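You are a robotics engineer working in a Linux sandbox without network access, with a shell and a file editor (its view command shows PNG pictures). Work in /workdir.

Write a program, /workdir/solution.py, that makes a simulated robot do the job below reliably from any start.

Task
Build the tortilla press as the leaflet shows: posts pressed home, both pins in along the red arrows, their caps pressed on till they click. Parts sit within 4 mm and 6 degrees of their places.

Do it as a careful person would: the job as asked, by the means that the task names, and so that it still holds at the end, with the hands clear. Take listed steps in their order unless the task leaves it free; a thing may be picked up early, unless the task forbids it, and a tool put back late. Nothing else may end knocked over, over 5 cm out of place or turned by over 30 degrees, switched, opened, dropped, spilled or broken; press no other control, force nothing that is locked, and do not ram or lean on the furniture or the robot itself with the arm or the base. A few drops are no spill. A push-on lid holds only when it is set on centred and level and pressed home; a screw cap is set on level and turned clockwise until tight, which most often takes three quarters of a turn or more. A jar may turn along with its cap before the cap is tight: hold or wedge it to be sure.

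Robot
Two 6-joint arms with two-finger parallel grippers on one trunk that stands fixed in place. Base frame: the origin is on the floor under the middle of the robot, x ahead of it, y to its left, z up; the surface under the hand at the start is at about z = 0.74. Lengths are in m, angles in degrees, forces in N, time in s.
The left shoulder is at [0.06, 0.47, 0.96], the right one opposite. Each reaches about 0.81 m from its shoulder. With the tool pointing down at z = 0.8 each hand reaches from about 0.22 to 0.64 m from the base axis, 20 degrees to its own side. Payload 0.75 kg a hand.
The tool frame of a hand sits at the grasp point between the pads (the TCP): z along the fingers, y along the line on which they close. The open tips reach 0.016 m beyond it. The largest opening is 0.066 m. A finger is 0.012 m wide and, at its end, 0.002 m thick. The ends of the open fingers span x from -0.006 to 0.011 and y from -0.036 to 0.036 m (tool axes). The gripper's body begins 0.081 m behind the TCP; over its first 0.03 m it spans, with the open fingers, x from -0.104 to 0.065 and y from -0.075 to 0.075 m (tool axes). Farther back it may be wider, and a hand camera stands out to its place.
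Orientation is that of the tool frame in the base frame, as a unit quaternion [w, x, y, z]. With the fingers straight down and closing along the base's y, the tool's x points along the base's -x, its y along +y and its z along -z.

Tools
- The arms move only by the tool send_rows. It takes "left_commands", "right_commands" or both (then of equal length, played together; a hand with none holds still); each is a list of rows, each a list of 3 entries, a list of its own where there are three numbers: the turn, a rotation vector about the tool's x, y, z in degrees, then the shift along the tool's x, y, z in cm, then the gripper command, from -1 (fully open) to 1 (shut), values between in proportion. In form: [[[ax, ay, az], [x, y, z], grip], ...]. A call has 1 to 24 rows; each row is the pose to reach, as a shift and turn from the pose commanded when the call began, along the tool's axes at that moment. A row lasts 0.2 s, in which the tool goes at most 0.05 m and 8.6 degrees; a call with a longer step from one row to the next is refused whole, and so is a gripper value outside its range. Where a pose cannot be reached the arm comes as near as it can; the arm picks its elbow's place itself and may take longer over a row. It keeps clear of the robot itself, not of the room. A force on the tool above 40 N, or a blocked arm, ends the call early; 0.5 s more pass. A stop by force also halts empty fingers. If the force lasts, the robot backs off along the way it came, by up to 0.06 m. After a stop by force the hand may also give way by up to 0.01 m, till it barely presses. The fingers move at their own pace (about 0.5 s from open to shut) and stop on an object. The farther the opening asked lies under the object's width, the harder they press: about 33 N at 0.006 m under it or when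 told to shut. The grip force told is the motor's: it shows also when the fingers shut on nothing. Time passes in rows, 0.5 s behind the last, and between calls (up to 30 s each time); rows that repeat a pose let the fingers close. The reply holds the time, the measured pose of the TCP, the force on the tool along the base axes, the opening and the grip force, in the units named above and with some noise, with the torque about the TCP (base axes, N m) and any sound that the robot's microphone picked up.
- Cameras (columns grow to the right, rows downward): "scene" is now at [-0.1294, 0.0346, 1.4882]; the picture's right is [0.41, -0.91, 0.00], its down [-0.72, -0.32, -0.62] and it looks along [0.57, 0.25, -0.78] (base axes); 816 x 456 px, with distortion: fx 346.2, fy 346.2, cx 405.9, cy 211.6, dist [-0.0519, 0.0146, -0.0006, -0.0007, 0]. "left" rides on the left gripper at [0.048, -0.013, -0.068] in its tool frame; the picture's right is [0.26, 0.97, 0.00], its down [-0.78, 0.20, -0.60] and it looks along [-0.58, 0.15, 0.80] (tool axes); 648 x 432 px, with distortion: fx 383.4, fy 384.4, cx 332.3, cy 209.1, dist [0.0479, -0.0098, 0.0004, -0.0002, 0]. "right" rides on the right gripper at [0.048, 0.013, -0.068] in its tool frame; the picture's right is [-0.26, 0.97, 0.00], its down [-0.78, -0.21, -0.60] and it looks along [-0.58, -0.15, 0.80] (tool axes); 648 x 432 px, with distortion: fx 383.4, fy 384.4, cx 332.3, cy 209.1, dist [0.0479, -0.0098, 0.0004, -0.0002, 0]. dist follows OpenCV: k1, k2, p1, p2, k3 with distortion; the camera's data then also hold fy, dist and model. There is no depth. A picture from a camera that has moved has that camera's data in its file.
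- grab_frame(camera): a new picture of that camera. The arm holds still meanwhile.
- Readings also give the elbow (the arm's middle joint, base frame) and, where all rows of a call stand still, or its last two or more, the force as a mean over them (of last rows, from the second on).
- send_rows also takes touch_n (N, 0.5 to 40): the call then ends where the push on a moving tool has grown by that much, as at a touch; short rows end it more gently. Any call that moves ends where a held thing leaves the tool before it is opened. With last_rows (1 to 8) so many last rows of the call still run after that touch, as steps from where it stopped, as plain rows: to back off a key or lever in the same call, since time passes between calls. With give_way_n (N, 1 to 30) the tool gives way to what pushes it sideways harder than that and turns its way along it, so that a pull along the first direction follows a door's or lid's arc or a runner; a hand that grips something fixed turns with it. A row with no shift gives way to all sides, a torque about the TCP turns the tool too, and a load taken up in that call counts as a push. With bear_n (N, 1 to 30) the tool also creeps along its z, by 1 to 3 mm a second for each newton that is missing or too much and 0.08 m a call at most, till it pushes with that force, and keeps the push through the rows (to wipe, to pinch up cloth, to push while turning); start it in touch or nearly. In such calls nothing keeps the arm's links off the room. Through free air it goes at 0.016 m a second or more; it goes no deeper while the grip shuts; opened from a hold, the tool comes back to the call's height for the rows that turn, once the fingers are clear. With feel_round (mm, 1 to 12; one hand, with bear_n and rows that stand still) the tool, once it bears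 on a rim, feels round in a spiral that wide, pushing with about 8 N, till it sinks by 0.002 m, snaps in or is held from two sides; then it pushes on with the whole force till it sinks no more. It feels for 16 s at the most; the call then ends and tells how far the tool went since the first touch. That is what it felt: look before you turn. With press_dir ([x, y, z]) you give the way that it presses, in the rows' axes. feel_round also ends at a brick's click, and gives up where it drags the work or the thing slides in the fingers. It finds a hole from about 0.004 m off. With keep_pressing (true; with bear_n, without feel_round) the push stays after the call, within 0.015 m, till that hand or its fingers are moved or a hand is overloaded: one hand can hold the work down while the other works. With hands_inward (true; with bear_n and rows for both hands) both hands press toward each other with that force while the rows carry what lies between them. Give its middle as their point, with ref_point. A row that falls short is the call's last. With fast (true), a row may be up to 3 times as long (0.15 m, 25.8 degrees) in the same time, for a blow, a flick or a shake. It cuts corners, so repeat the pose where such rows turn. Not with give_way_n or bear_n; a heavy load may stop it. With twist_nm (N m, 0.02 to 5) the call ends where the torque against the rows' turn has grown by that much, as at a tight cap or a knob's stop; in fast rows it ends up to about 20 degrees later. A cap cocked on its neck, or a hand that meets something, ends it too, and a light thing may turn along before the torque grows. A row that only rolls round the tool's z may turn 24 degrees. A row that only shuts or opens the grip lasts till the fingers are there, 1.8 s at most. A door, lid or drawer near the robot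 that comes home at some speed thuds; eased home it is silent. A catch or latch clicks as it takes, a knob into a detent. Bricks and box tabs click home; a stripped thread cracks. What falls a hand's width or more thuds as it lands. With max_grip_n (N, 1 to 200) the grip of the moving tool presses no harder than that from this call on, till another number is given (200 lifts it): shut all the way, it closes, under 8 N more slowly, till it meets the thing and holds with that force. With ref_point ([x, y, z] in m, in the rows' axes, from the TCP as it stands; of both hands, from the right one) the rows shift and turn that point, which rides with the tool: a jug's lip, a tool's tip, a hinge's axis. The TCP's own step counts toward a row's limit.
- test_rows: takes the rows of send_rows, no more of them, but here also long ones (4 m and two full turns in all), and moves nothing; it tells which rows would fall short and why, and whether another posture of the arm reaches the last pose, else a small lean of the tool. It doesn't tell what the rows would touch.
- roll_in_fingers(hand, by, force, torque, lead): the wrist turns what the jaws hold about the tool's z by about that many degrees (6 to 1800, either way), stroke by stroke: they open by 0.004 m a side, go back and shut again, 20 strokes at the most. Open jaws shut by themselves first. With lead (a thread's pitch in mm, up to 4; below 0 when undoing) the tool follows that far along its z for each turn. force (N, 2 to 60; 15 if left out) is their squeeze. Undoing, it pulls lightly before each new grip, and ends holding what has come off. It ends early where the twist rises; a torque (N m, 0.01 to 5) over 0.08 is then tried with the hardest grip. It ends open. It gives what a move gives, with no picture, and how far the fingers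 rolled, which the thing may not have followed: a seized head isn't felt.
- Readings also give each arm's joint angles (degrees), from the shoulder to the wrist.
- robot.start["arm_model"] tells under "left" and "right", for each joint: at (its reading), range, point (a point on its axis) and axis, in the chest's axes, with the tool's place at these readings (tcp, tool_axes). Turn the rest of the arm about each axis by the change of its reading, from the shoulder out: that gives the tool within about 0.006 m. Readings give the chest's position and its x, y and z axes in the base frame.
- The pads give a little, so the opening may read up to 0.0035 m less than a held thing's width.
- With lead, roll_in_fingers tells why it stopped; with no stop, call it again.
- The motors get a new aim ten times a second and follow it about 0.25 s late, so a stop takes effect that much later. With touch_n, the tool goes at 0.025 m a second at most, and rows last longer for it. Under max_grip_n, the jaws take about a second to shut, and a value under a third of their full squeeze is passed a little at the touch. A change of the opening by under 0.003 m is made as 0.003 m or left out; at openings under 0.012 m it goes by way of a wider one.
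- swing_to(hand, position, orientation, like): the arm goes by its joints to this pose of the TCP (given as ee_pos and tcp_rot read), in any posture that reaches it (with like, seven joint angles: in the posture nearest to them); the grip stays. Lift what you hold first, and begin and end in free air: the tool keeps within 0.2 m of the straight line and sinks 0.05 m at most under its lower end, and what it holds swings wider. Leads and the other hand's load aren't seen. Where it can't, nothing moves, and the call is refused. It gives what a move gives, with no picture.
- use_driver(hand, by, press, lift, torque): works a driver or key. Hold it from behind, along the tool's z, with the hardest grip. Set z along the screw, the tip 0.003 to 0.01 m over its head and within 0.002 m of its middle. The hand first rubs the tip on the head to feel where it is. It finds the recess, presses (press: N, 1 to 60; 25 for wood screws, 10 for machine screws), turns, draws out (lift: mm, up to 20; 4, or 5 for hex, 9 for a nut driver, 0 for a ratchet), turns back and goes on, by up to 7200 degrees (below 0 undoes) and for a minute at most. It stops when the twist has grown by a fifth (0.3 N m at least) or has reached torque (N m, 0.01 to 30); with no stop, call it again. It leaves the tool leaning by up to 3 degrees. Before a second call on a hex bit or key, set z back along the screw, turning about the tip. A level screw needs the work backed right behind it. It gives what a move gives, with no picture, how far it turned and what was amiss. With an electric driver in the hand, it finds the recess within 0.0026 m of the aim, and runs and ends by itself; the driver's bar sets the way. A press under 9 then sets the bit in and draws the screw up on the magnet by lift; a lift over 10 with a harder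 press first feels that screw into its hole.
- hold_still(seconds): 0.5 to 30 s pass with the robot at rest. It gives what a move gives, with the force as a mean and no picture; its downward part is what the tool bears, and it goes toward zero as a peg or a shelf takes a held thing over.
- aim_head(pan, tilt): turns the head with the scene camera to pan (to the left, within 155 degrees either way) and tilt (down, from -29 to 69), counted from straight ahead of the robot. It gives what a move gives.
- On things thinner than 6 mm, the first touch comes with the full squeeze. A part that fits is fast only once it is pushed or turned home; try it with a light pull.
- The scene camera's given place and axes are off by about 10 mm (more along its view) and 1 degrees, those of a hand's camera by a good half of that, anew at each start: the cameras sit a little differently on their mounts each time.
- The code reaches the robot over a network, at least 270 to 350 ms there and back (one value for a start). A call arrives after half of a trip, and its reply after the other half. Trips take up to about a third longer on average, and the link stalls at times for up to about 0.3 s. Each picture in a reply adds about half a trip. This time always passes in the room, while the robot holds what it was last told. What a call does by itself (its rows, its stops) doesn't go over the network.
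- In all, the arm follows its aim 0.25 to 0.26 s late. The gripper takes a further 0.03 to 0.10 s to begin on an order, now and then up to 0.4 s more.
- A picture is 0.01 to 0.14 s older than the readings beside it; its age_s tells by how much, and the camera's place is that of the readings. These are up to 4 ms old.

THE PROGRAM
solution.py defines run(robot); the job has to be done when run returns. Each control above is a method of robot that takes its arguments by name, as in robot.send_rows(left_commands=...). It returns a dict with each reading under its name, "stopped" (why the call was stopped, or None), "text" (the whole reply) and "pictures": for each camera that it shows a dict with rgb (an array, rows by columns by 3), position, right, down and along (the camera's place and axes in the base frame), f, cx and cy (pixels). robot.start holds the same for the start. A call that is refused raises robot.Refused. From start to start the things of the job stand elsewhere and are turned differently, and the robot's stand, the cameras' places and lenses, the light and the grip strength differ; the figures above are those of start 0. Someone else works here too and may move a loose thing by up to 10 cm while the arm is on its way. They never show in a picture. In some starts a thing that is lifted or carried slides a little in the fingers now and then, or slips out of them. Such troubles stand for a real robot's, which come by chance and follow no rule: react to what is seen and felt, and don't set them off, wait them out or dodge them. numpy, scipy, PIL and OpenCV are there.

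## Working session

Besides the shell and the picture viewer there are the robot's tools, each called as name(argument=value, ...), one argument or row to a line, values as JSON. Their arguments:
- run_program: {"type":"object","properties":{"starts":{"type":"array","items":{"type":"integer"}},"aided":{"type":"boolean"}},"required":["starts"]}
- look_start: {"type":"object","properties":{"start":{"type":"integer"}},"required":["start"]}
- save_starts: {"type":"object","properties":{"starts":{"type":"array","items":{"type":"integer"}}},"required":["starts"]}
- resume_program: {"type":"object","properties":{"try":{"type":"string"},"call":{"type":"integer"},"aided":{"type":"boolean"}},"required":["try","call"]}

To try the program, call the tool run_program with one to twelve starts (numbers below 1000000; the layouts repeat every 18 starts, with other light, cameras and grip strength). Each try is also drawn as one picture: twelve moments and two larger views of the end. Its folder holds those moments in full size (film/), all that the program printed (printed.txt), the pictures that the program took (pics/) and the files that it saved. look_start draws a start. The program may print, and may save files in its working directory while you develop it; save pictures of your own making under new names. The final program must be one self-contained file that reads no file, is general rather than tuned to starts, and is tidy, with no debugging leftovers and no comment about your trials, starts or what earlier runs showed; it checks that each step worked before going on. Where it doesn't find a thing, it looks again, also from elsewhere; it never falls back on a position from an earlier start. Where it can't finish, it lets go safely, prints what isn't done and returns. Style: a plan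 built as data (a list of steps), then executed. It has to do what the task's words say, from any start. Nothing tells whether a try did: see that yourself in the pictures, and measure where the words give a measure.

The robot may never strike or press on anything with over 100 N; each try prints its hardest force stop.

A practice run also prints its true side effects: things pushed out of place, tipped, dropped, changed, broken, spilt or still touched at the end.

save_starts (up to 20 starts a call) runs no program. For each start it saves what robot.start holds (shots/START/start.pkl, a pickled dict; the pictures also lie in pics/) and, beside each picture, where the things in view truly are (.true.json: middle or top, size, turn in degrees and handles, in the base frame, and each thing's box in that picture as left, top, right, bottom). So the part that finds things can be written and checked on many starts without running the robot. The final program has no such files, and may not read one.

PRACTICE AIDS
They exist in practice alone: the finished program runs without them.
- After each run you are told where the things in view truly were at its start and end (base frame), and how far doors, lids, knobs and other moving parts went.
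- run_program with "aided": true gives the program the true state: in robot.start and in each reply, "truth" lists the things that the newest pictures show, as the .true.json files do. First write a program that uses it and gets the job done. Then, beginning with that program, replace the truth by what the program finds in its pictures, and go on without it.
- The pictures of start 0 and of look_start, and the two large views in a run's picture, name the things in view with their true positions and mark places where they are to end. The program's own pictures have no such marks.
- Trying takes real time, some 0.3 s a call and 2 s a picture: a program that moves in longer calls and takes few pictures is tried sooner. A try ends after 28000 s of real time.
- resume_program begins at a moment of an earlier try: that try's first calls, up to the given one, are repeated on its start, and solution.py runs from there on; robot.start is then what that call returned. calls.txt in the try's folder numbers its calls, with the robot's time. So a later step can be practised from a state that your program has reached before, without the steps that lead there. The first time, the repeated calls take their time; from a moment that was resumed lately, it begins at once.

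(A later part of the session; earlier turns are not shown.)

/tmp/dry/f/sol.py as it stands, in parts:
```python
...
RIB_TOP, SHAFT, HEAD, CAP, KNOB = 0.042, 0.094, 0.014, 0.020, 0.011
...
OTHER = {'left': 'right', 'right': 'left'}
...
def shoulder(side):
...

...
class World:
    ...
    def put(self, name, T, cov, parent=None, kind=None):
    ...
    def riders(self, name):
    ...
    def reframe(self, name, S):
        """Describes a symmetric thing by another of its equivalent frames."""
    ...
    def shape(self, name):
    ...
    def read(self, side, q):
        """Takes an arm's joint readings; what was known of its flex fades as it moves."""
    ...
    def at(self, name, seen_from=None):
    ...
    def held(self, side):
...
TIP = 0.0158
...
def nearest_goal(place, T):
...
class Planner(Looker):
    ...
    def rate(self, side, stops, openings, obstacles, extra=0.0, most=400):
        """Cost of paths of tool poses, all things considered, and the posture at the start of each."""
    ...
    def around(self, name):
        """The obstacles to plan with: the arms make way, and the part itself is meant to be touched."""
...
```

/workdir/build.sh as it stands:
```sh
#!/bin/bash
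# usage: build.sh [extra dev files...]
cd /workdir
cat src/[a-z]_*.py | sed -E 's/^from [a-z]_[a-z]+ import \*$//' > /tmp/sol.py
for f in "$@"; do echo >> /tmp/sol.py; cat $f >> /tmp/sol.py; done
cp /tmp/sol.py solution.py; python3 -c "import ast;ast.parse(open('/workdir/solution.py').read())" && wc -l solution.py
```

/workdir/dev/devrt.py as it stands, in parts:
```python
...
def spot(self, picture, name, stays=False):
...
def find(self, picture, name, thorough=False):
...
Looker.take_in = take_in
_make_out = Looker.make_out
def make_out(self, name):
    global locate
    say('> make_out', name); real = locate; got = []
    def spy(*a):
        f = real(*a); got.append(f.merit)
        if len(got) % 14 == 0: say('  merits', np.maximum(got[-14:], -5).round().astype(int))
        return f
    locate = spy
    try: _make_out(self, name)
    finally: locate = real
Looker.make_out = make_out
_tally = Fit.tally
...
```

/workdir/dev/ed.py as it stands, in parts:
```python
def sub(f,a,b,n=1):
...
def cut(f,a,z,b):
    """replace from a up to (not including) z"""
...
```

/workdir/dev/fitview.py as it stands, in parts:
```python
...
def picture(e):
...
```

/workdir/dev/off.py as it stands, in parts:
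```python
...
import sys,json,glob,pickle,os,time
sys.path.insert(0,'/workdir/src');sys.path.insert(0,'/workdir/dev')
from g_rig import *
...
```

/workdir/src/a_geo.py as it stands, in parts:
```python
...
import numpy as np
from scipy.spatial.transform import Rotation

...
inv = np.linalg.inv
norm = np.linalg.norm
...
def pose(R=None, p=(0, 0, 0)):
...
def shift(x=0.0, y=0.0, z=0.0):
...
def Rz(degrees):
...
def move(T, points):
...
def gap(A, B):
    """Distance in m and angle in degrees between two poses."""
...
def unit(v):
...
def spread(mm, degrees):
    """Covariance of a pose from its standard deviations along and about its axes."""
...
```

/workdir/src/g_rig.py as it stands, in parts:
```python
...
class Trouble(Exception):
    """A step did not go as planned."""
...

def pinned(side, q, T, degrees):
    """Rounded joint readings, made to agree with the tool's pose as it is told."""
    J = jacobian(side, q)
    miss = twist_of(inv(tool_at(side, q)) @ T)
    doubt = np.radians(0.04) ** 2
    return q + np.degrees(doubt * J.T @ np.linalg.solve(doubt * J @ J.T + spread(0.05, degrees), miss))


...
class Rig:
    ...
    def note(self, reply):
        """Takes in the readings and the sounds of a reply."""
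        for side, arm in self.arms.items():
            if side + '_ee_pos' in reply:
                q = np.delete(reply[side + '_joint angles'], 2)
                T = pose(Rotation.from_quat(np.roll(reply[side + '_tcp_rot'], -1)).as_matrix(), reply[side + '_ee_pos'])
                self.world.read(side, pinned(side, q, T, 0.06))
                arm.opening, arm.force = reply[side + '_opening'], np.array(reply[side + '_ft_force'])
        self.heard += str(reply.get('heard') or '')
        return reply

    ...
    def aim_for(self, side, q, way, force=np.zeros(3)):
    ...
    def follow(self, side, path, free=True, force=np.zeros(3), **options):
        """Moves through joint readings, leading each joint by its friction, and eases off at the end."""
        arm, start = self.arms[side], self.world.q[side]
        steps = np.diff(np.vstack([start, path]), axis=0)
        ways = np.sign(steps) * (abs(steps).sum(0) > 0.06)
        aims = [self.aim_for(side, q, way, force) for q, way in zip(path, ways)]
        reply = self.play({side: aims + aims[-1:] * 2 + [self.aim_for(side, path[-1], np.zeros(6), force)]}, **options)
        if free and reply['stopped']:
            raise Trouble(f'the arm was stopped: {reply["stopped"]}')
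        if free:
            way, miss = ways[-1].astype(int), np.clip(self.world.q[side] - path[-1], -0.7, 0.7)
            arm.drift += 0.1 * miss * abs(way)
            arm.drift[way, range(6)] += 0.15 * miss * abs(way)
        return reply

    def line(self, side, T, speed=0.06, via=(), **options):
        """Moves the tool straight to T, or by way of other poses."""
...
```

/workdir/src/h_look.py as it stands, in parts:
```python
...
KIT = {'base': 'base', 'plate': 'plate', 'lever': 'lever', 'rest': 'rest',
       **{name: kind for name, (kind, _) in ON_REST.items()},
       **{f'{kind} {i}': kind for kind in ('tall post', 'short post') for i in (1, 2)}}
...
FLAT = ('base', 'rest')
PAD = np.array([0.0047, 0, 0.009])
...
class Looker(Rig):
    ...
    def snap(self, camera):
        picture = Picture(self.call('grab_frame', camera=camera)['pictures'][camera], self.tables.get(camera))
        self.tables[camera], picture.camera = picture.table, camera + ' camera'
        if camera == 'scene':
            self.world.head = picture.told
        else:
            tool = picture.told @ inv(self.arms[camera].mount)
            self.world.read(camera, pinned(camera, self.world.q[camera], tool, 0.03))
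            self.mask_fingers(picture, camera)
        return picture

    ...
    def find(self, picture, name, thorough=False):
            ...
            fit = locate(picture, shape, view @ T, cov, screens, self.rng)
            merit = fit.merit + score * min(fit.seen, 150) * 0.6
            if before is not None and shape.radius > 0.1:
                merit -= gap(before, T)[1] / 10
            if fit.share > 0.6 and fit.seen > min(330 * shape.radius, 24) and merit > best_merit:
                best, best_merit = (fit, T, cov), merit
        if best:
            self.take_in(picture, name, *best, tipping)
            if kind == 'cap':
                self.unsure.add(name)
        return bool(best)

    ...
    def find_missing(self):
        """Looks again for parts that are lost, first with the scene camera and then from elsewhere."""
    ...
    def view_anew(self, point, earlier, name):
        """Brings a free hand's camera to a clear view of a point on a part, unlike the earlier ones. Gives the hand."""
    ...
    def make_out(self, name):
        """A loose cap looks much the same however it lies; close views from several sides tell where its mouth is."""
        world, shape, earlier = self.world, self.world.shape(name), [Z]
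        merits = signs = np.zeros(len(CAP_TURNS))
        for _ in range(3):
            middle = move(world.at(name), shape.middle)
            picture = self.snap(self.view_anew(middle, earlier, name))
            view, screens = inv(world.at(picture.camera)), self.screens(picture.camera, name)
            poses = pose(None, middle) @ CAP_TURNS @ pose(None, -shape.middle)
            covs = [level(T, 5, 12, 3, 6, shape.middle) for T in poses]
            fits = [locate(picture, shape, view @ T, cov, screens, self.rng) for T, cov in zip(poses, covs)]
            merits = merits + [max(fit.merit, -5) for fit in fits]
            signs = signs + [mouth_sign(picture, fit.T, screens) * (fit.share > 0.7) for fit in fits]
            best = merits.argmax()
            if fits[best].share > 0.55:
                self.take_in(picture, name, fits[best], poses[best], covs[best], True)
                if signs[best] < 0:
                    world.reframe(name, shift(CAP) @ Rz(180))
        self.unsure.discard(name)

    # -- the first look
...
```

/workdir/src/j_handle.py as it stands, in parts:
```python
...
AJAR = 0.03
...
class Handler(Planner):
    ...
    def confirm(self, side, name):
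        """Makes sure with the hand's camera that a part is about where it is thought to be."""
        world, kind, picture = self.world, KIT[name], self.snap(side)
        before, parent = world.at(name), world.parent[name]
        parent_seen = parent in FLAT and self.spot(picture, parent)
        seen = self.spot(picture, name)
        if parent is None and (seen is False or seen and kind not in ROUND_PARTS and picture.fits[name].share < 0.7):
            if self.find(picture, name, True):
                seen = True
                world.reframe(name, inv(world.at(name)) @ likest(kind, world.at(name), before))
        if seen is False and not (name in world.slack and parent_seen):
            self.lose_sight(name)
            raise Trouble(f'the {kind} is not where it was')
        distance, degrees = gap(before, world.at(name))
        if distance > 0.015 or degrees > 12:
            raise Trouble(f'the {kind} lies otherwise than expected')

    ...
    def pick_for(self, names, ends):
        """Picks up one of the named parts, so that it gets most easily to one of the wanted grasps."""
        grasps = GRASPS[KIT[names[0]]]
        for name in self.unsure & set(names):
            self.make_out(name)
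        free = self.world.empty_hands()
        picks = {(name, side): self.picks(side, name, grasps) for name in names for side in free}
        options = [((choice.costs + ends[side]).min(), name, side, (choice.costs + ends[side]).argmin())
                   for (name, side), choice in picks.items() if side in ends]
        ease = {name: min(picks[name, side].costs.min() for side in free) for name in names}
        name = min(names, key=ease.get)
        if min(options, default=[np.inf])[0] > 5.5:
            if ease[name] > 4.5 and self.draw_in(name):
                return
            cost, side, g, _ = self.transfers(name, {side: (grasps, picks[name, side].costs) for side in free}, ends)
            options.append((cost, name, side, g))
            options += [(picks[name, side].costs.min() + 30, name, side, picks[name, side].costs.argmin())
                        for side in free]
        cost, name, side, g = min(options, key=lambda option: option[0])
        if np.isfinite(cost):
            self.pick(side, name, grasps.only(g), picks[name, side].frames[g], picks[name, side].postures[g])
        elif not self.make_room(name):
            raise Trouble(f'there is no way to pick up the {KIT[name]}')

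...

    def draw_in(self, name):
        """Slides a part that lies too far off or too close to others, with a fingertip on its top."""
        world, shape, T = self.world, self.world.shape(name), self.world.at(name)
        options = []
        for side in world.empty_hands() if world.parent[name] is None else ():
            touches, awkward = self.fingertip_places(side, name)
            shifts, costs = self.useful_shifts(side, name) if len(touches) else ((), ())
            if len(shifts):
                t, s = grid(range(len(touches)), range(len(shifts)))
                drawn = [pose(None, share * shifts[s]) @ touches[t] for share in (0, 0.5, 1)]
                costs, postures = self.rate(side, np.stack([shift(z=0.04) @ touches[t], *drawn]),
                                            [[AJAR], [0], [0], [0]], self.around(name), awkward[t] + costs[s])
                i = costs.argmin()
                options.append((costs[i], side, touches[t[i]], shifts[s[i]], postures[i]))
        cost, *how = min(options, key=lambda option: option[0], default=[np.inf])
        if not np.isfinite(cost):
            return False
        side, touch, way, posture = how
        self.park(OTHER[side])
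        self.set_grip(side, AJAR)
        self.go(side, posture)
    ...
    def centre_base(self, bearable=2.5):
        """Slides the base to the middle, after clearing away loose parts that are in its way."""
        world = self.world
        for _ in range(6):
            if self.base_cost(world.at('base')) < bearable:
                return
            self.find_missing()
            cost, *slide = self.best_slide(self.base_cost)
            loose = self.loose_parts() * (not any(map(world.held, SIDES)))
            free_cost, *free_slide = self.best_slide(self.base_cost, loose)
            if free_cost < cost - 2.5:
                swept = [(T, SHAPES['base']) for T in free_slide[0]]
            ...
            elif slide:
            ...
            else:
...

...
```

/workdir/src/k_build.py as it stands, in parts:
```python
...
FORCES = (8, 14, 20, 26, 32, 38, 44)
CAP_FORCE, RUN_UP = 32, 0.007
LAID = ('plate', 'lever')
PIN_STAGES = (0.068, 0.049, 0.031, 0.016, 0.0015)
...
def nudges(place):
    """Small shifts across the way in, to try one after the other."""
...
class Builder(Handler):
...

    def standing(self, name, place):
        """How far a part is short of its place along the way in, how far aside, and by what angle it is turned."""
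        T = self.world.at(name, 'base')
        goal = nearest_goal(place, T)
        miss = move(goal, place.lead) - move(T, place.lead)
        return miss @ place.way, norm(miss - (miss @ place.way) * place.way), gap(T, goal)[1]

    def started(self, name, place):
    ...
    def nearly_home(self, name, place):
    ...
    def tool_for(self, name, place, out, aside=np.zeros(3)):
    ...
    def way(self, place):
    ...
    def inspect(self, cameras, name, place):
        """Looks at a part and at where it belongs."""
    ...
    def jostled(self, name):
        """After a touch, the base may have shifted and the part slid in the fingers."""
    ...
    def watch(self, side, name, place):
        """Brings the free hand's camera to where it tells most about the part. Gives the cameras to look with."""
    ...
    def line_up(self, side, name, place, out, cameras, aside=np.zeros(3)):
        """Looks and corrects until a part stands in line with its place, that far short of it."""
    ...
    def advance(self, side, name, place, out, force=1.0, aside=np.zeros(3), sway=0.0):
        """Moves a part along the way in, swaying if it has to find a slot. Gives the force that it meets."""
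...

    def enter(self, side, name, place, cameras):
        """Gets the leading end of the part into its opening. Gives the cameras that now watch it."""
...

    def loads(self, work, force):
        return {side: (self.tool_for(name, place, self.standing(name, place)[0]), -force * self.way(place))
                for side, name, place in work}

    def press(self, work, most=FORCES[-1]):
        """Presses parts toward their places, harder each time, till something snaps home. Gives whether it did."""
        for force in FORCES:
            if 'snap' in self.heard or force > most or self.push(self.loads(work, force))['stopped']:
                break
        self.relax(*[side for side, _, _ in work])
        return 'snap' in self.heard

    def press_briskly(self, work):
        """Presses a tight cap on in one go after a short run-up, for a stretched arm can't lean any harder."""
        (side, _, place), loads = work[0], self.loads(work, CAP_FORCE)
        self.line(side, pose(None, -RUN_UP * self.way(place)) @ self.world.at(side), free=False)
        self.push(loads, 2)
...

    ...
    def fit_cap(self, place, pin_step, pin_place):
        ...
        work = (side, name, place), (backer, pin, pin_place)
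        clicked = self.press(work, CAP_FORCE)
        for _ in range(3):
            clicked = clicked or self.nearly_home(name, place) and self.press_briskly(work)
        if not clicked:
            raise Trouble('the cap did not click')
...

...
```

```bash
cd /workdir && cp -r src dev/src_v1 && head -30 src/a_geo.py && cat dev/ed.py && python3 - <<'E'
import sys;sys.path.insert(0,'/workdir/dev');from ed import *
# 1 one source of readings
sub('h_look.py',"""            tool = picture.told @ inv(self.arms[camera].mount)
            self.world.read(camera, pinned(camera, self.world.q[camera], tool, 0.03))
""","")
sub('g_rig.py',"def pinned(side, q, T, degrees):","def pinned(side, q, T):")
sub('g_rig.py',"spread(0.05, degrees), miss))","spread(0.05, 0.06), miss))")
sub('g_rig.py',"pinned(side, q, T, 0.06)","pinned(side, q, T)")
# 2 friction is taken up first
sub('g_rig.py',"""        aims = [self.aim_for(side, q, way, force) for q, way in zip(path, ways)]
""","""        aims = [self.aim_for(side, q, way, force) for q, way in zip([start, *path], [ways[0], *ways])]
""")
# 4 tipping
sub('j_handle.py','''    def draw_in(self, name):
''','''    def tipping(self, name, touches, shifts):
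        """What it costs to draw a part by a point so near its leading edge that it would rather tip than slide."""
        points = move(self.world.at(name), self.world.shape(name).points)
        outline = ConvexHull(points[:, :2]).equations
        lowest_edge = PAD[0] * (1 - np.sign(touches[:, 2, 0].round(2)))
        bearing = move(touches @ shift(lowest_edge, 0, TIP), np.zeros(3)) + 0.6 * np.ptp(points[:, 2]) * unit(shifts)
        return 600 * np.clip((bearing[:, :2] @ outline[:, :2].T + outline[:, 2]).max(1) + 0.003, 0, 0.012)

    def draw_in(self, name):
''')
sub('j_handle.py','''                costs, postures = self.rate(side, np.stack([shift(z=0.04) @ touches[t], *drawn]),
                                            [[AJAR], [0], [0], [0]], self.around(name), awkward[t] + costs[s])
''','''                extra = awkward[t] + costs[s] + self.tipping(name, touches[t], shifts[s])
                costs, postures = self.rate(side, np.stack([shift(z=0.04) @ touches[t], *drawn]),
                                            [[AJAR], [0], [0], [0]], self.around(name), extra)
''')
sub('a_geo.py',"from scipy.spatial.transform import","from scipy.spatial import ConvexHull\nfrom scipy.spatial.transform import")
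# 5 close looks
sub('h_look.py','''            if kind == 'cap':
                self.unsure.add(name)
''','''            if kind == 'cap' or before is not None and camera == 'scene camera' and shape.radius < 0.06:
                self.unsure.add(name)
''')
sub('h_look.py','''    def make_out(self, name):
        """A loose cap''','''    def make_out(self, names):
        """Looks closely at small parts that have turned up somewhere new, as far as a hand's camera gets at them."""
        for name in sorted(self.unsure & set(names)):
            with suppress(NoWay):
                if KIT[name] == 'cap':
                    self.find_mouth(name)
                else:
                    middle = move(self.world.at(name), self.world.shape(name).middle)
                    self.find(self.snap(self.view_anew(middle, [Z], name)), name, True)
            self.unsure.discard(name)

    def find_mouth(self, name):
        """A loose cap''')
sub('h_look.py','''                    world.reframe(name, shift(CAP) @ Rz(180))
        self.unsure.discard(name)
''','''                    world.reframe(name, shift(CAP) @ Rz(180))
''')
sub('j_handle.py','''        for name in self.unsure & set(names):
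            self.make_out(name)
''','''        self.make_out(names)
''')
sub('k_build.py','''        self.find_missing()
        for name in names:
''','''        self.find_missing()
        self.make_out(names)
        for name in names:
''')
# 6 posts as evidence
sub('j_handle.py','''        parent_seen = parent in FLAT and self.spot(picture, parent)
''','''        posts = [other for other in world.riders('base') if parent == 'base' and 'post' in other and other != name]
        parent_seen = parent in FLAT and any([self.spot(picture, other) for other in (parent, *posts)])
''')
# 7 lean
sub('k_build.py','''    def loads(self, work, force):
        return {side: (self.tool_for(name, place, self.standing(name, place)[0]), -force * self.way(place))
                for side, name, place in work}
''','''    def loads(self, work, force):
        """For each hand, where it stands and the force to meet.

        A shoulder is weak about its upright axis. Pushing ahead as well relieves it, and down keeps the base put."""
        loads = {}
        for side, name, place in work:
            T, push = self.tool_for(name, place, self.standing(name, place)[0]), force * self.way(place)
            reach = T[:3, 3] - shoulder(side)
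            excess = max(abs(np.cross(reach, push)[2]) - SHOULDER_TORQUE, 0)
            loads[side] = T, -push - excess / max(abs(reach[1]), 0.3) * (X - 0.7 * Z)
        return loads
''')
sub('k_build.py',"CAP_FORCE, RUN_UP = 32, 0.007\n","CAP_FORCES, RUN_UP, SHOULDER_TORQUE = (32, 34, 36), 0.007, 12.0\n")
sub('k_build.py','''    def press_briskly(self, work):
        """Presses a tight cap on in one go after a short run-up, for a stretched arm can't lean any harder."""
        (side, _, place), loads = work[0], self.loads(work, CAP_FORCE)
''','''    def press_briskly(self, work, force):
        """Presses a tight cap on in one go after a short run-up. Gives whether it clicked."""
        (side, _, place), loads = work[0], self.loads(work, force)
''')
sub('k_build.py','''        clicked = self.press(work, CAP_FORCE)
        for _ in range(3):
            clicked = clicked or self.nearly_home(name, place) and self.press_briskly(work)
''','''        clicked = self.press(work, CAP_FORCES[0])
        for force in CAP_FORCES:
            clicked = clicked or self.nearly_home(name, place) and self.press_briskly(work, force)
''')
# 3 entering
sub('k_build.py','''    def standing(self, name, place):
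        """How far a part is short of its place along the way in, how far aside, and by what angle it is turned."""
        T = self.world.at(name, 'base')
        goal = nearest_goal(place, T)
        miss = move(goal, place.lead) - move(T, place.lead)
        return miss @ place.way, norm(miss - (miss @ place.way) * place.way), gap(T, goal)[1]
''','''    def offset(self, name, place):
        """How far a part is short of its place along the way in, its shift across that, and its turn in degrees."""
        T = self.world.at(name, 'base')
        goal = nearest_goal(place, T)
        off = move(T, place.lead) - move(goal, place.lead)
        return -off @ place.way, off - (off @ place.way) * place.way, gap(T, goal)[1]

    def standing(self, name, place):
        """How far a part is short of its place, how far aside, and by what angle it is turned."""
        out, across, degrees = self.offset(name, place)
        return out, norm(across), degrees
''')
cut('k_build.py','    def enter(self','    def loads(self','''    def try_entering(self, side, name, place, cameras, aside, sway):
        """Moves a lined-up part a little way in. A post that hangs on its bevel is helped on with a firmer push."""
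        depth = place.stroke - 0.009
        if place.kind != 'pin' or self.advance(side, name, place, place.stroke - 0.004, 0.5, aside) < 6:
            self.advance(side, name, place, depth, 0.5, aside, sway)
        self.inspect(cameras, name, place)
        out, off, _ = self.standing(name, place)
        if 'post' in place.kind and 0.0006 < place.stroke - out <= 0.0045 and off < 0.002:
            self.advance(side, name, place, out - 0.002, 10)
            self.inspect(cameras, name, place)
        self.entered = self.standing(name, place)[0] < place.stroke - 0.0045

    def enter(self, side, name, place, cameras):
        """Gets the leading end of the part into its opening. Gives the cameras that now watch it.

        After a miss, it is aimed a little against the way that it veered."""
        veer = np.zeros(3)
        for attempt, nudge in enumerate(nudges(place)):
            if self.entered:
                break
            if attempt % 2:
                cameras = self.watch(side, name, place) if not self.world.held(OTHER[side]) else cameras
            aside, sway = nudge - veer, min(0.001 * (attempt + 1), 0.0025) * (place.kind in LAID)
            self.line_up(side, name, place, place.stroke + 0.0035, cameras, aside)
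            self.try_entering(side, name, place, cameras, aside, sway)
            if not self.entered:
                veer = np.clip((self.offset(name, place)[1] - aside) / 2, -0.001, 0.001)
                self.line(side, pose(None, -0.006 * self.way(place)) @ self.world.at(side), free=False)
                self.jostled(name)
        if not self.entered:
            raise Trouble(f'the {place.kind} does not go in')
        return cameras

''')
E
sed -i 's/^_make_out = Looker.make_out/_make_out = Looker.find_mouth/; s/^Looker.make_out = make_out/Looker.find_mouth = make_out/' dev/devrt.py
./build.sh dev/devrt.py; grep -n "def shift" -A6 src/a_geo.py; grep -n "def move" -A6 src/a_geo.py
```

```text
"""Builds the tortilla press: four posts, the plate and the lever, two pins and their caps.

The parts are found by fitting their shapes to the cameras' pictures. The same pictures tell a Kalman filter how far off
the arms' readings are, so that one hand can set a part in while the other watches it or holds against it.
The job itself is the list PLAN at the end of the file."""
from contextlib import suppress
from functools import lru_cache, partial
from typing import NamedTuple

import cv2
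import numpy as np
from scipy.spatial.transform import Rotation

# ---------------------------------------------------------------- geometry

inv = np.linalg.inv
norm = np.linalg.norm
X, Y, Z = np.eye(3)


def pose(R=None, p=(0, 0, 0)):
    R, p = np.eye(3) if R is None else R, np.asarray(p, float)
    T = np.zeros(np.broadcast_shapes(R.shape[:-2], p.shape[:-1]) + (4, 4))
    T[..., :3, :3], T[..., :3, 3], T[..., 3, 3] = R, p, 1
    return T


def shift(x=0.0, y=0.0, z=0.0):
    return pose(None, np.stack(np.broadcast_arrays(x, y, z), -1))

def sub(f,a,b,n=1):
    p='/workdir/src/'+f;s=open(p).read();assert s.count(a)>=1,(f,a);assert n==0 or s.count(a)==n,(f,a,s.count(a));open(p,'w').write(s.replace(a,b))
def cut(f,a,z,b):
    """replace from a up to (not including) z"""
    p='/workdir/src/'+f;s=open(p).read();assert s.count(a)==1,(f,a,s.count(a));i=s.index(a);j=s.index(z,i+len(a)) if z else len(s);open(p,'w').write(s[:i]+b+s[j:])
3008 solution.py
29:def shift(x=0.0, y=0.0, z=0.0):
30-    return pose(None, np.stack(np.broadcast_arrays(x, y, z), -1))
31-
32-
33-def about(axis, degrees):
34-    a = np.radians(degrees)
35-    T = np.tile(np.eye(4), np.shape(a) + (1, 1))
59:def move(T, points):
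60-    points = np.asarray(points, float)
61-    if points.ndim == 1:
62-        return T[..., :3, :3] @ points + T[..., :3, 3]
63-    return points @ np.swapaxes(T[..., :3, :3], -1, -2) + T[..., None, :3, 3]
64-
65-
```

```bash
cd /workdir && ls && ls dev && wc -l src/*.py && awk 'length>120' src/*.py | head; cat build.sh
```

```text
build.sh
dev
pics
runs
shots
solution.py
src
start0
G.pkl
blk.py
c1.py
c2.py
c3.py
c4.py
c5.py
calls.py
capgap.py
caps.py
crop.py
dev.py
devrt.py
dry.py
e1.py
e2.py
e3.py
ed.py
endcheck.py
enters.py
fake.py
final.py
fitview.py
forcetips.py
geo.py
kin.py
lay.py
lg
mont.py
off.py
parts_dev.py
presses.py
rec.py
replay.py
restgap.py
resume.py
see.py
shapes.py
solution_v1.py
src_v1
tfind.py
tmouth.py
top.py
track.py
util.py
x1.py
x2.py
x_drop.py
x_pass.py
x_press.py
   116 src/a_geo.py
   198 src/b_shapes.py
   131 src/c_arms.py
   285 src/d_see.py
   130 src/e_find.py
   132 src/f_world.py
   282 src/g_rig.py
   356 src/h_look.py
   306 src/i_plan.py
   419 src/j_handle.py
   415 src/k_build.py
    70 src/l_job.py
  2840 total
#!/bin/bash
# usage: build.sh [extra dev files...]
cd /workdir
cat src/[a-z]_*.py | sed -E 's/^from [a-z]_[a-z]+ import \*$//' > /tmp/sol.py
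for f in "$@"; do echo >> /tmp/sol.py; cat $f >> /tmp/sol.py; done
cp /tmp/sol.py solution.py; python3 -c "import ast;ast.parse(open('/workdir/solution.py').read())" && wc -l solution.py
```

```bash
cd /workdir && cat src/k_build.py src/l_job.py
```

```text
from j_handle import *

# ---------------------------------------------------------------- building the press

FORCES = (8, 14, 20, 26, 32, 38, 44)
CAP_FORCES, RUN_UP, SHOULDER_TORQUE = (32, 34, 36), 0.007, 12.0
LAID = ('plate', 'lever')
PIN_STAGES = (0.068, 0.049, 0.031, 0.016, 0.0015)
LIGHT_GRIP, FIRM_GRIP = 8, 16
NUDGES = 0.0015 * np.array([(0, 0), (0, 0), (1, 0), (-1, 0), (0, 1), (0, -1)])


def nudges(place):
    """Small shifts across the way in, to try one after the other."""
    return NUDGES @ np.array([np.cross(place.way, Y), Y]) * (place.kind not in LAID)


class Builder(Handler):
    """Sets the parts in their places and checks each."""

    def __init__(self, robot):
        super().__init__(robot)
        self.step, self.attempt = None, 0
        self.at_work, self.entered, self.seats = None, False, {}

    def offset(self, name, place):
        """How far a part is short of its place along the way in, its shift across that, and its turn in degrees."""
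        T = self.world.at(name, 'base')
        goal = nearest_goal(place, T)
        off = move(T, place.lead) - move(goal, place.lead)
        return -off @ place.way, off - (off @ place.way) * place.way, gap(T, goal)[1]

    def standing(self, name, place):
        """How far a part is short of its place, how far aside, and by what angle it is turned."""
        out, across, degrees = self.offset(name, place)
        return out, norm(across), degrees

    def started(self, name, place):
        """Whether a part is in the opening that leads to its place."""
        out, aside, degrees = self.standing(name, place)
        leeway = 0.005 if 'post' in place.kind else 0.012
        return -0.008 < out < place.stroke - 0.003 and aside < leeway and degrees < 10

    def nearly_home(self, name, place):
        return self.standing(name, place)[0] < 0.005

    def in_line(self, name, place, out, aside=np.zeros(3)):
        """The part's pose on the base, in line with its place and that far short of it."""
        return pose(None, aside - out * place.way) @ nearest_goal(place, self.world.at(name, 'base'))

    def tool_for(self, name, place, out, aside=np.zeros(3)):
        return self.world.at('base') @ self.in_line(name, place, out, aside) @ inv(self.world.local[name])

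    def way(self, place):
        return self.world.at('base')[:3, :3] @ place.way

    def posts(self):
        return [name for name in self.fitted.values() if 'post' in name]

    def seat(self, name, place, out, doubt, slack):
        """Notes that a part is led by its hole or socket; the doubt and the slack along it are in mm."""
        world, along = self.world, abs(place.way)
        world.put(name, self.in_line(name, place, out), spread(0.3 + doubt * along, 0.5), 'base', place.kind)
        world.slack[name], self.seats[name] = spread(slack * along, 0), place

    def confirm(self, side, name):
        """A part that is led by its hole is no farther in than home, whatever a picture suggests."""
        super().confirm(side, name)
        if name in self.world.slack and name in self.seats:
            beyond = min(self.standing(name, self.seats[name])[0], 0)
            self.world.local[name] = pose(None, beyond * self.seats[name].way) @ self.world.local[name]

    # -- watching a part go in

    def neighbours(self, name, place):
        """The base and the parts on it that stand near a place."""
        world, point = self.world, move(place.goal, place.lead)
        return ['base'] + [other for other in world.riders('base') if other != name and
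                           outside(move(inv(world.local[other]), point), world.shape(other).solids) < 0.07]

    def inspect(self, cameras, name, place):
        """Looks at a part and at where it belongs."""
        pictures, seen = [self.snap(camera) for camera in cameras], {}
        for other in self.neighbours(name, place) + [name]:
            seen[other] = []
            for picture in pictures:
                seen[other].append(self.spot(picture, other, stays=other == 'base' and True in seen[other]))
        missed = any(there is False and picture.fits['base'].seen > 100
                     for there, picture in zip(seen['base'], pictures))
        if missed and not any(True in seen[other] for other in seen if other == 'base' or other in self.posts()):
            raise Trouble('the base is not where it was')
        if False in seen[name] and True not in seen[name]:
            self.lose_sight(name)
            raise Trouble(f'the {place.kind} is not where it should be')

    def jostled(self, name):
        """After a touch, the base may have shifted and the part slid in the fingers."""
        world = self.world
        world.loosen('base', level(world.at('base'), 0.4, 0.2))
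        world.loosen(name, in_fingers(world.local[name], 0.6, 1.2))

    def watch(self, side, name, place):
        """Brings the free hand's camera to where it tells most about the part. Gives the cameras to look with."""
        world, other = self.world, OTHER[side]
        if world.held(other):
            return [side]
        home = self.tool_for(name, place, 0)
        back = home @ shift(z=-0.03)
        stops = np.array([self.tool_for(name, place, place.stroke / 2), home, back, shift(z=0.02) @ back])
        postures = [q for q in joints_near(side, stops, world.joints(side)) if np.isfinite(q).all()]
        keep_off = [body for q in postures for body in arm_bodies(side, q, 0.05)]
        mouth = move(world.at('base') @ place.goal, place.lead) - 1.15 * place.stroke * self.way(place)
        groups = [[name], [n for n in self.neighbours(name, place) if n == 'base' or n in self.posts()]]
        to_mouth = adjoint(pose(None, -mouth) @ world.at(name))
        known = to_mouth @ world.doubt(name, 'base') @ to_mouth.T + spread(0.2, 0.2)
        if self.arms[other].opening < WIDEST - 0.003:
            self.set_grip(other, WIDEST)
        return [other, side] if self.take_view(other, mouth, groups, keep_off=keep_off, known=known) else [side]

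    def line_up(self, side, name, place, out, cameras, aside=np.zeros(3)):
        """Looks and corrects until a part stands in line with its place, that far short of it."""
        world = self.world
        for _ in range(3):
            self.inspect(cameras, name, place)
            T = self.tool_for(name, place, out, aside)
            distance, degrees = gap(world.at(side), T)
            far = distance > 0.004 or degrees > 2
            if far:
                self.line(side, T, 0.04)
            self.settle(side, T, move(world.local[name], place.lead), self.way(place))
            if not far:
                return

    # -- the stages of setting a part in

    def offer(self, names, place, sides):
        """Fetches a part and holds it just short of its place."""
        side, name, posture = self.bring(names, place, sides)
        self.park(OTHER[side])
        self.go(side, posture)
        self.inspect([side], name, place)
        self.at_work, self.entered = (side, name, place), False
        self.line(side, self.tool_for(name, place, place.stroke + 0.008))
        if place.kind in ROUND_PARTS:
            self.inspect(self.watch(side, name, place)[:1], name, place)
        return side, name, self.watch(side, name, place)

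    def take_hold(self, name, sides, grasps, costs=0.0, push=np.zeros(3)):
        """Shuts one of the hands on a part that is on the base, with room to push it that far. Gives hand and grasp."""
        world, T = self.world, self.world.at(name)
        frames = T @ SPINS if KIT[name] in ROUND_PARTS else T[None]

        def stops(at):
            return np.concatenate([pick_stops(at)[:3], [pose(None, push) @ at]])

        around = self.bodies([name, *world.empty_hands()])
        choices = {side: self.choose(side, frames, grasps, stops, [OPEN_BY] * 3 + [LET_GO_BY], around, costs)
                   for side in sides if not world.held(side)}
        side = min(choices, key=lambda side: choices[side].costs.min(), default=None)
        if not side or not np.isfinite(choices[side].costs.min()):
            raise NoWay(f'there is no way to take hold of the {KIT[name]} on the base')
        g = choices[side].costs.argmin()
        self.park(OTHER[side])
        world.reframe(name, inv(T) @ frames[choices[side].frames[g]])
        self.close_on(side, name, grasps.only(g), choices[side].postures[g])
        return side, grasps.only(g)

    def regrip(self, name, place, sides, by_tips=False):
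        """Takes hold of a part that is in its opening or, lest the fingers slide, sets their shut tips on its end."""
        grasps = (PRODS if by_tips else GRASPS)[place.kind]
        push = max(self.standing(name, place)[0] - 0.002, 0) * self.way(place)
        costs = slant(grasps, place) + pressing(place, pose(None, push) @ self.world.at(name) @ grasps.poses)
        side, grasp = self.take_hold(name, sides, grasps, costs + 0.4 * self.rng.random(len(grasps.costs)), push)
        self.hold(side, name, grasp)
        return side

    def begin(self, place, sides=tuple(SIDES)):
        """Gets a part into a hand at its place, newly offered or taken hold of again. Gives hand, part and cameras."""
        world = self.world
        names = [name for name, kind in KIT.items() if kind == place.kind and name not in self.fitted.values()]
        self.take_stock()
        self.find_missing()
        self.make_out(names)
        for name in names:
            if world.parent[name] not in SIDES and self.started(name, place):
                by_tips = place.kind not in ('pin', *LAID) and self.nearly_home(name, place) and self.attempt % 2
                side = self.regrip(name, place, sides, by_tips)
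                self.at_work, self.entered = (side, name, place), True
                return side, name, self.watch(side, name, place)
        self.centre_base(9 / (1 + 3 * self.attempt))
        if place.kind == 'plate':
            self.lift_and_centre(names[0], place)
        return self.offer(names, place, sides)

    def advance(self, side, name, place, out, force=1.0, aside=np.zeros(3), sway=0.0):
        """Moves a part along the way in, swaying if it has to find a slot. Gives the force that it meets."""
        depths = np.linspace(self.standing(name, place)[0], out, 7)[1:-1] if sway else ()
        via = [self.tool_for(name, place, depth, (-1) ** i * sway * X) for i, depth in enumerate(depths)]
        self.line(side, self.tool_for(name, place, out, aside), 0.01 if sway else 0.025, via,
                  free=False, force=-force * self.way(place))
        self.jostled(name)
        return -self.arms[side].force @ self.way(place) * (self.standing(name, place)[0] > out + 0.0005)

    def try_entering(self, side, name, place, cameras, aside, sway):
        """Moves a lined-up part a little way in. A post that hangs on its bevel is helped on with a firmer push."""
        depth = place.stroke - 0.009
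        if place.kind != 'pin' or self.advance(side, name, place, place.stroke - 0.004, 0.5, aside) < 6:
            self.advance(side, name, place, depth, 0.5, aside, sway)
        self.inspect(cameras, name, place)
        out, off, _ = self.standing(name, place)
        if 'post' in place.kind and 0.0006 < place.stroke - out <= 0.0045 and off < 0.002:
            self.advance(side, name, place, out - 0.002, 10)
            self.inspect(cameras, name, place)
        self.entered = self.standing(name, place)[0] < place.stroke - 0.0045

    def enter(self, side, name, place, cameras):
        """Gets the leading end of the part into its opening. Gives the cameras that now watch it.

        After a miss, it is aimed a little against the way that it veered."""
        veer = np.zeros(3)
        for attempt, nudge in enumerate(nudges(place)):
            if self.entered:
                break
            if attempt % 2:
                cameras = self.watch(side, name, place) if not self.world.held(OTHER[side]) else cameras
            aside, sway = nudge - veer, min(0.001 * (attempt + 1), 0.0025) * (place.kind in LAID)
            self.line_up(side, name, place, place.stroke + 0.0035, cameras, aside)
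            self.try_entering(side, name, place, cameras, aside, sway)
            if not self.entered:
                veer = np.clip((self.offset(name, place)[1] - aside) / 2, -0.001, 0.001)
                self.line(side, pose(None, -0.006 * self.way(place)) @ self.world.at(side), free=False)
                self.jostled(name)
        if not self.entered:
            raise Trouble(f'the {place.kind} does not go in')
        return cameras

    def loads(self, work, force):
        """For each hand, where it stands and the force to meet.

        A shoulder is weak about its upright axis. Pushing ahead as well relieves it, and down keeps the base put."""
        loads = {}
        for side, name, place in work:
            T, push = self.tool_for(name, place, self.standing(name, place)[0]), force * self.way(place)
            reach = T[:3, 3] - shoulder(side)
            excess = max(abs(np.cross(reach, push)[2]) - SHOULDER_TORQUE, 0)
            loads[side] = T, -push - excess / max(abs(reach[1]), 0.3) * (X - 0.7 * Z)
        return loads

    def press(self, work, most=FORCES[-1]):
        """Presses parts toward their places, harder each time, till something snaps home. Gives whether it did."""
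        for force in FORCES:
            if 'snap' in self.heard or force > most or self.push(self.loads(work, force))['stopped']:
                break
        self.relax(*[side for side, _, _ in work])
        return 'snap' in self.heard

    def press_briskly(self, work, force):
        """Presses a tight cap on in one go after a short run-up. Gives whether it clicked."""
        (side, _, place), loads = work[0], self.loads(work, force)
        self.line(side, pose(None, -RUN_UP * self.way(place)) @ self.world.at(side), free=False)
        self.push(loads, 2)
        self.relax(*loads)
        return 'snap' in self.heard

    def leave(self, side, name, place):
        """Lets go of a part that is in its opening."""
        out = self.standing(name, place)[0]
        self.let_go(side, 'base')
        if place.kind not in LAID:
            self.seat(name, place, out, 2, 12 if place.kind == 'pin' else 4)

    def finish(self, cameras, short):
        """Lets go and checks that the part sits in its place."""
        (side, name, place), self.at_work = self.at_work, None
        self.leave(side, name, place)
        self.inspect(cameras, name, place)
        out, aside, degrees = self.standing(name, place)
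        if out > short or aside > 0.0022 or degrees > 4:
            raise Trouble(f'the {place.kind} is {1000 * out:.1f} mm short of its place and {1000 * aside:.1f} mm aside')
        self.fitted[self.step] = name

    # -- the steps of the leaflet

    def fit_post(self, places):
        """Presses a post into whichever of two sockets is empty and harder to get at."""
        world = self.world
        empty = [place for place in places if not any(self.started(name, place) for name in self.posts())]
        names = [name for name in world.kind if KIT[name] == places[0].kind]
        loose = [world.at(name)[:3, 3] for name in names if world.parent[name] is None]
        begun = [place for place in empty for name in names if self.started(name, place)]
        source = shoulder(nearer_side(np.mean(loose or [-Y], 0)))
        place = max(begun or empty, key=lambda place: abs((world.at('base') @ place.goal)[1, 3] - source[1]))
        if not begun:
            self.heard = ''
        side, name, cameras = self.begin(place)
        cameras = self.enter(side, name, place, cameras)
        self.advance(side, name, place, 0)
        snapped = self.press([(side, name, place)])
        self.finish(cameras, 0.003 if snapped else 0.0005)
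        self.seat(name, place, 0, 0, 0)

    def lay(self, place):
        """Lays the plate or the lever down with its end between two posts."""
        side, name, cameras = self.begin(place)
        cameras = self.enter(side, name, place, cameras)
        self.advance(side, name, place, 0.004, 0)
        self.inspect(cameras, name, place)
        lead = move(self.world.local[name], place.lead)
        self.settle(side, self.tool_for(name, place, 0.004), lead, Z, tries=3, free=False)
        self.advance(side, name, place, -0.001, self.arms[side].weight + 1.5)
        self.finish(cameras, 0.002)
        self.world.slack[name] = spread(np.array([0.5, 1.5, 0.3]), np.array([0.3, 0.3, 0.7]))

    def steady(self, side, place):
        """Holds the post at the far end of a pin's way, so that the base stays put. Gives whether it can."""
        far_end = move(place.goal, place.lead)
        post = min(self.posts(), key=lambda name: norm(self.world.local[name][:3, 3] - far_end))
        try:
            self.take_hold(post, [side], GRASPS[KIT[post]])
        except NoWay:
            return False
        return True

    def fit_pin(self, place):
        """Slides a pin through in a light grip that lets it line up. If it sticks, the other hand holds the press."""
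        side, name, cameras = self.begin(place)
        stuck, steadied = 2 * self.entered, False
        cameras = self.enter(side, name, place, cameras)
        for attempt, aside in enumerate(nudges(place)):
            if stuck + attempt >= 2 and not steadied:
                steadied = self.steady(OTHER[side], place)
            self.set_grip(side, 0, FIRM_GRIP if steadied else LIGHT_GRIP)
            stages = [out for out in PIN_STAGES if out < self.standing(name, place)[0] - 0.003]
            if all(self.advance(side, name, place, out, 1.5, aside) < (14 if steadied else 7) for out in stages):
                break
            self.advance(side, name, place, self.standing(name, place)[0] + 0.004, 0)
            self.inspect(cameras, name, place)
        if steadied:
            self.back_off(OTHER[side], self.arms[OTHER[side]].opening + LET_GO_BY)
        self.finish(cameras, 0.009)

    def fit_cap(self, place, pin_step, pin_place):
        """Presses a cap on with one hand while the other backs the pin's head."""
        world, pin = self.world, self.fitted[pin_step]
        side, name, cameras = self.begin(place, [nearer_side(move(world.at('base'), X))])
        if not self.entered:
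            self.heard = ''
            self.line_up(side, name, place, place.stroke + 0.005, cameras)
        backer = self.regrip(pin, pin_place, [OTHER[side]], self.arms[side].width < KNOB)
        self.arms[backer].weight = 0.0
        self.advance(backer, pin, pin_place, 0, 2)
        self.enter(side, name, place, [side, backer])
        self.advance(side, name, place, 0.002)
        work = (side, name, place), (backer, pin, pin_place)
        clicked = self.press(work, CAP_FORCES[0])
        for force in CAP_FORCES:
            clicked = clicked or self.nearly_home(name, place) and self.press_briskly(work, force)
        if not clicked:
            raise Trouble('the cap did not click')
        world.loosen('base', level(world.at('base'), 2, 1))
        self.fitted[self.step], self.at_work = name, None
        self.leave(side, name, place)
        self.leave(backer, pin, pin_place)

    def check_press(self, places):
        """Looks the finished press over, from as many sides as it takes to see every part."""
        world, unseen = self.world, list(self.fitted.values())[::-1]
        self.take_stock()
        for side in 4 * list(SIDES):
            self.set_grip(side, WIDEST)
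            name = min(unseen[:3], key=lambda name: norm(world.at(name)[:3, 3] - shoulder(side)))
            if self.take_view(side, move(world.at(name), world.shape(name).middle), [[name], unseen], (0.24, 0.3)):
                seen = self.look(side, 'base', *self.fitted.values())
                unseen = [name for name in unseen if not seen[name]]
            self.park(side)
            if not unseen:
                break
        for label, name in self.fitted.items():
            standings = [self.standing(name, place) for place in places if place.kind == KIT[name]]
            out, aside, degrees = min(standings, key=lambda standing: standing[1])
            if name in unseen or np.hypot(out, aside) > 0.004 or degrees > 6:
                raise Trouble(f'the {label} is not seen in its place')

    # -- mishaps

    def recover(self):
        """After a mishap: what is in its opening is let go there, what isn't is drawn back, and so are empty hands."""
        world = self.world
        for side in SIDES:
            name = world.held(side)
            if name in self.fitted.values():
                self.let_go(side, 'base')
            elif not name and clearance(self.moving(side, world.joints(side)[None]), self.bodies([side]))[0] < 0.012:
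                self.back_off(side, min(self.arms[side].opening + LET_GO_BY, WIDEST))
        if self.at_work:
            (side, name, place), self.at_work = self.at_work, None
            if world.held(side) != name:
                self.back_off(side, 0.03)
            elif self.entered and place.kind not in LAID and self.standing(name, place)[0] < place.stroke - 0.004:
                self.leave(side, name, place)
            else:
                back = max(place.stroke + 0.012 - self.standing(name, place)[0], 0.012)
                self.line(side, pose(None, -back * self.way(place)) @ world.at(side), free=False)

    def lay_down_and_forget(self):
        """When a step keeps failing, a held part may lie otherwise than thought: it is set down, to be found anew."""
        for name in filter(None, map(self.world.held, SIDES)):
            self.set_aside(name, ())
            self.lose_sight(name)

    def empty_hand(self, side):
        """Sets down what a hand still holds, and takes the hand out of the way."""
        if self.world.held(side):
            self.set_aside(self.world.held(side), ())
        self.park(side)
from k_build import *

# ---------------------------------------------------------------- the job


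def sockets(kind, y):
    return [Place(kind, shift(x, y, DECK), -Z, TENON, (0, 0, -TENON)) for x in (-SOCKET_X, SOCKET_X)]


def hinge(kind, y):
    """The places of the pin and of its cap at a pair of posts."""
    head = shift(-SOCKET_X - 0.01, y, DECK + POST_HOLE[kind])
    return Place('pin', head, X, SHAFT, (SHAFT, 0, 0)), Place('cap', head @ shift(SHAFT - 0.014), -X, 0.014, (0, 0, 0))


SHORT_SOCKETS, TALL_SOCKETS = sockets('short post', SOCKET_Y), sockets('tall post', -SOCKET_Y)
PLATE = Place('plate', shift(z=DECK), -Z, 0.028, (0, SOCKET_Y, 0.02))
LEVER = Place('lever', shift(0, -SOCKET_Y, DECK + RIB_TOP), -Z, 0.028, (0, 0, 0.011))
PLATE_PIN, PLATE_CAP = hinge('short post', SOCKET_Y)
LEVER_PIN, LEVER_CAP = hinge('tall post', -SOCKET_Y)
PLACES = [*SHORT_SOCKETS, *TALL_SOCKETS, PLATE, LEVER, PLATE_PIN, PLATE_CAP, LEVER_PIN, LEVER_CAP]

# Each step: its name, what the builder does, and with what.
PLAN = [
    ('find the kit', Builder.survey),
    ('bring the base within reach', Builder.centre_base),
    ('first short post', Builder.fit_post, SHORT_SOCKETS),
    ('second short post', Builder.fit_post, SHORT_SOCKETS),
    ('first tall post', Builder.fit_post, TALL_SOCKETS),
    ('second tall post', Builder.fit_post, TALL_SOCKETS),
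    ('plate', Builder.lay, PLATE),
    ('plate pin', Builder.fit_pin, PLATE_PIN),
    ('plate cap', Builder.fit_cap, PLATE_CAP, 'plate pin', PLATE_PIN),
    ('lever', Builder.lay, LEVER),
    ('lever pin', Builder.fit_pin, LEVER_PIN),
    ('lever cap', Builder.fit_cap, LEVER_CAP, 'lever pin', LEVER_PIN),
    ('look the press over', Builder.check_press, PLACES),
]
GIVE_UP = [('let go', Builder.recover)] + [(f'clear the {side} hand', Builder.empty_hand, side) for side in SIDES]
TRIES = 7


def carry_out(builder, label, action, *arguments):
    """Tries a step until it has worked, or too often. Gives whether it has."""
    for attempt in range(TRIES):
        builder.step, builder.attempt = label, attempt
        try:
            if attempt:
                builder.recover()
            if attempt == TRIES // 2:
                builder.lay_down_and_forget()
            action(builder, *arguments)
            return True
        except Exception as trouble:
            print(f'{label}: {trouble}')
    return False


def build(builder, steps):
    for done, step in enumerate(steps):
        if not carry_out(builder, *step):
            for way_out in GIVE_UP:
                carry_out(builder, *way_out)
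            print('Not done:', ', '.join(label for label, *_ in steps[done:]))
            return
    print('The press is built.')


def run(robot):
    build(Builder(robot), PLAN)
```

```bash
cd /workdir && ./build.sh dev/devrt.py && time python3 dev/dry.py all 2>&1 | tail -40
```

```text
3008 solution.py


















real	0m7.728s
user	0m13.343s
sys	0m1.391s
```

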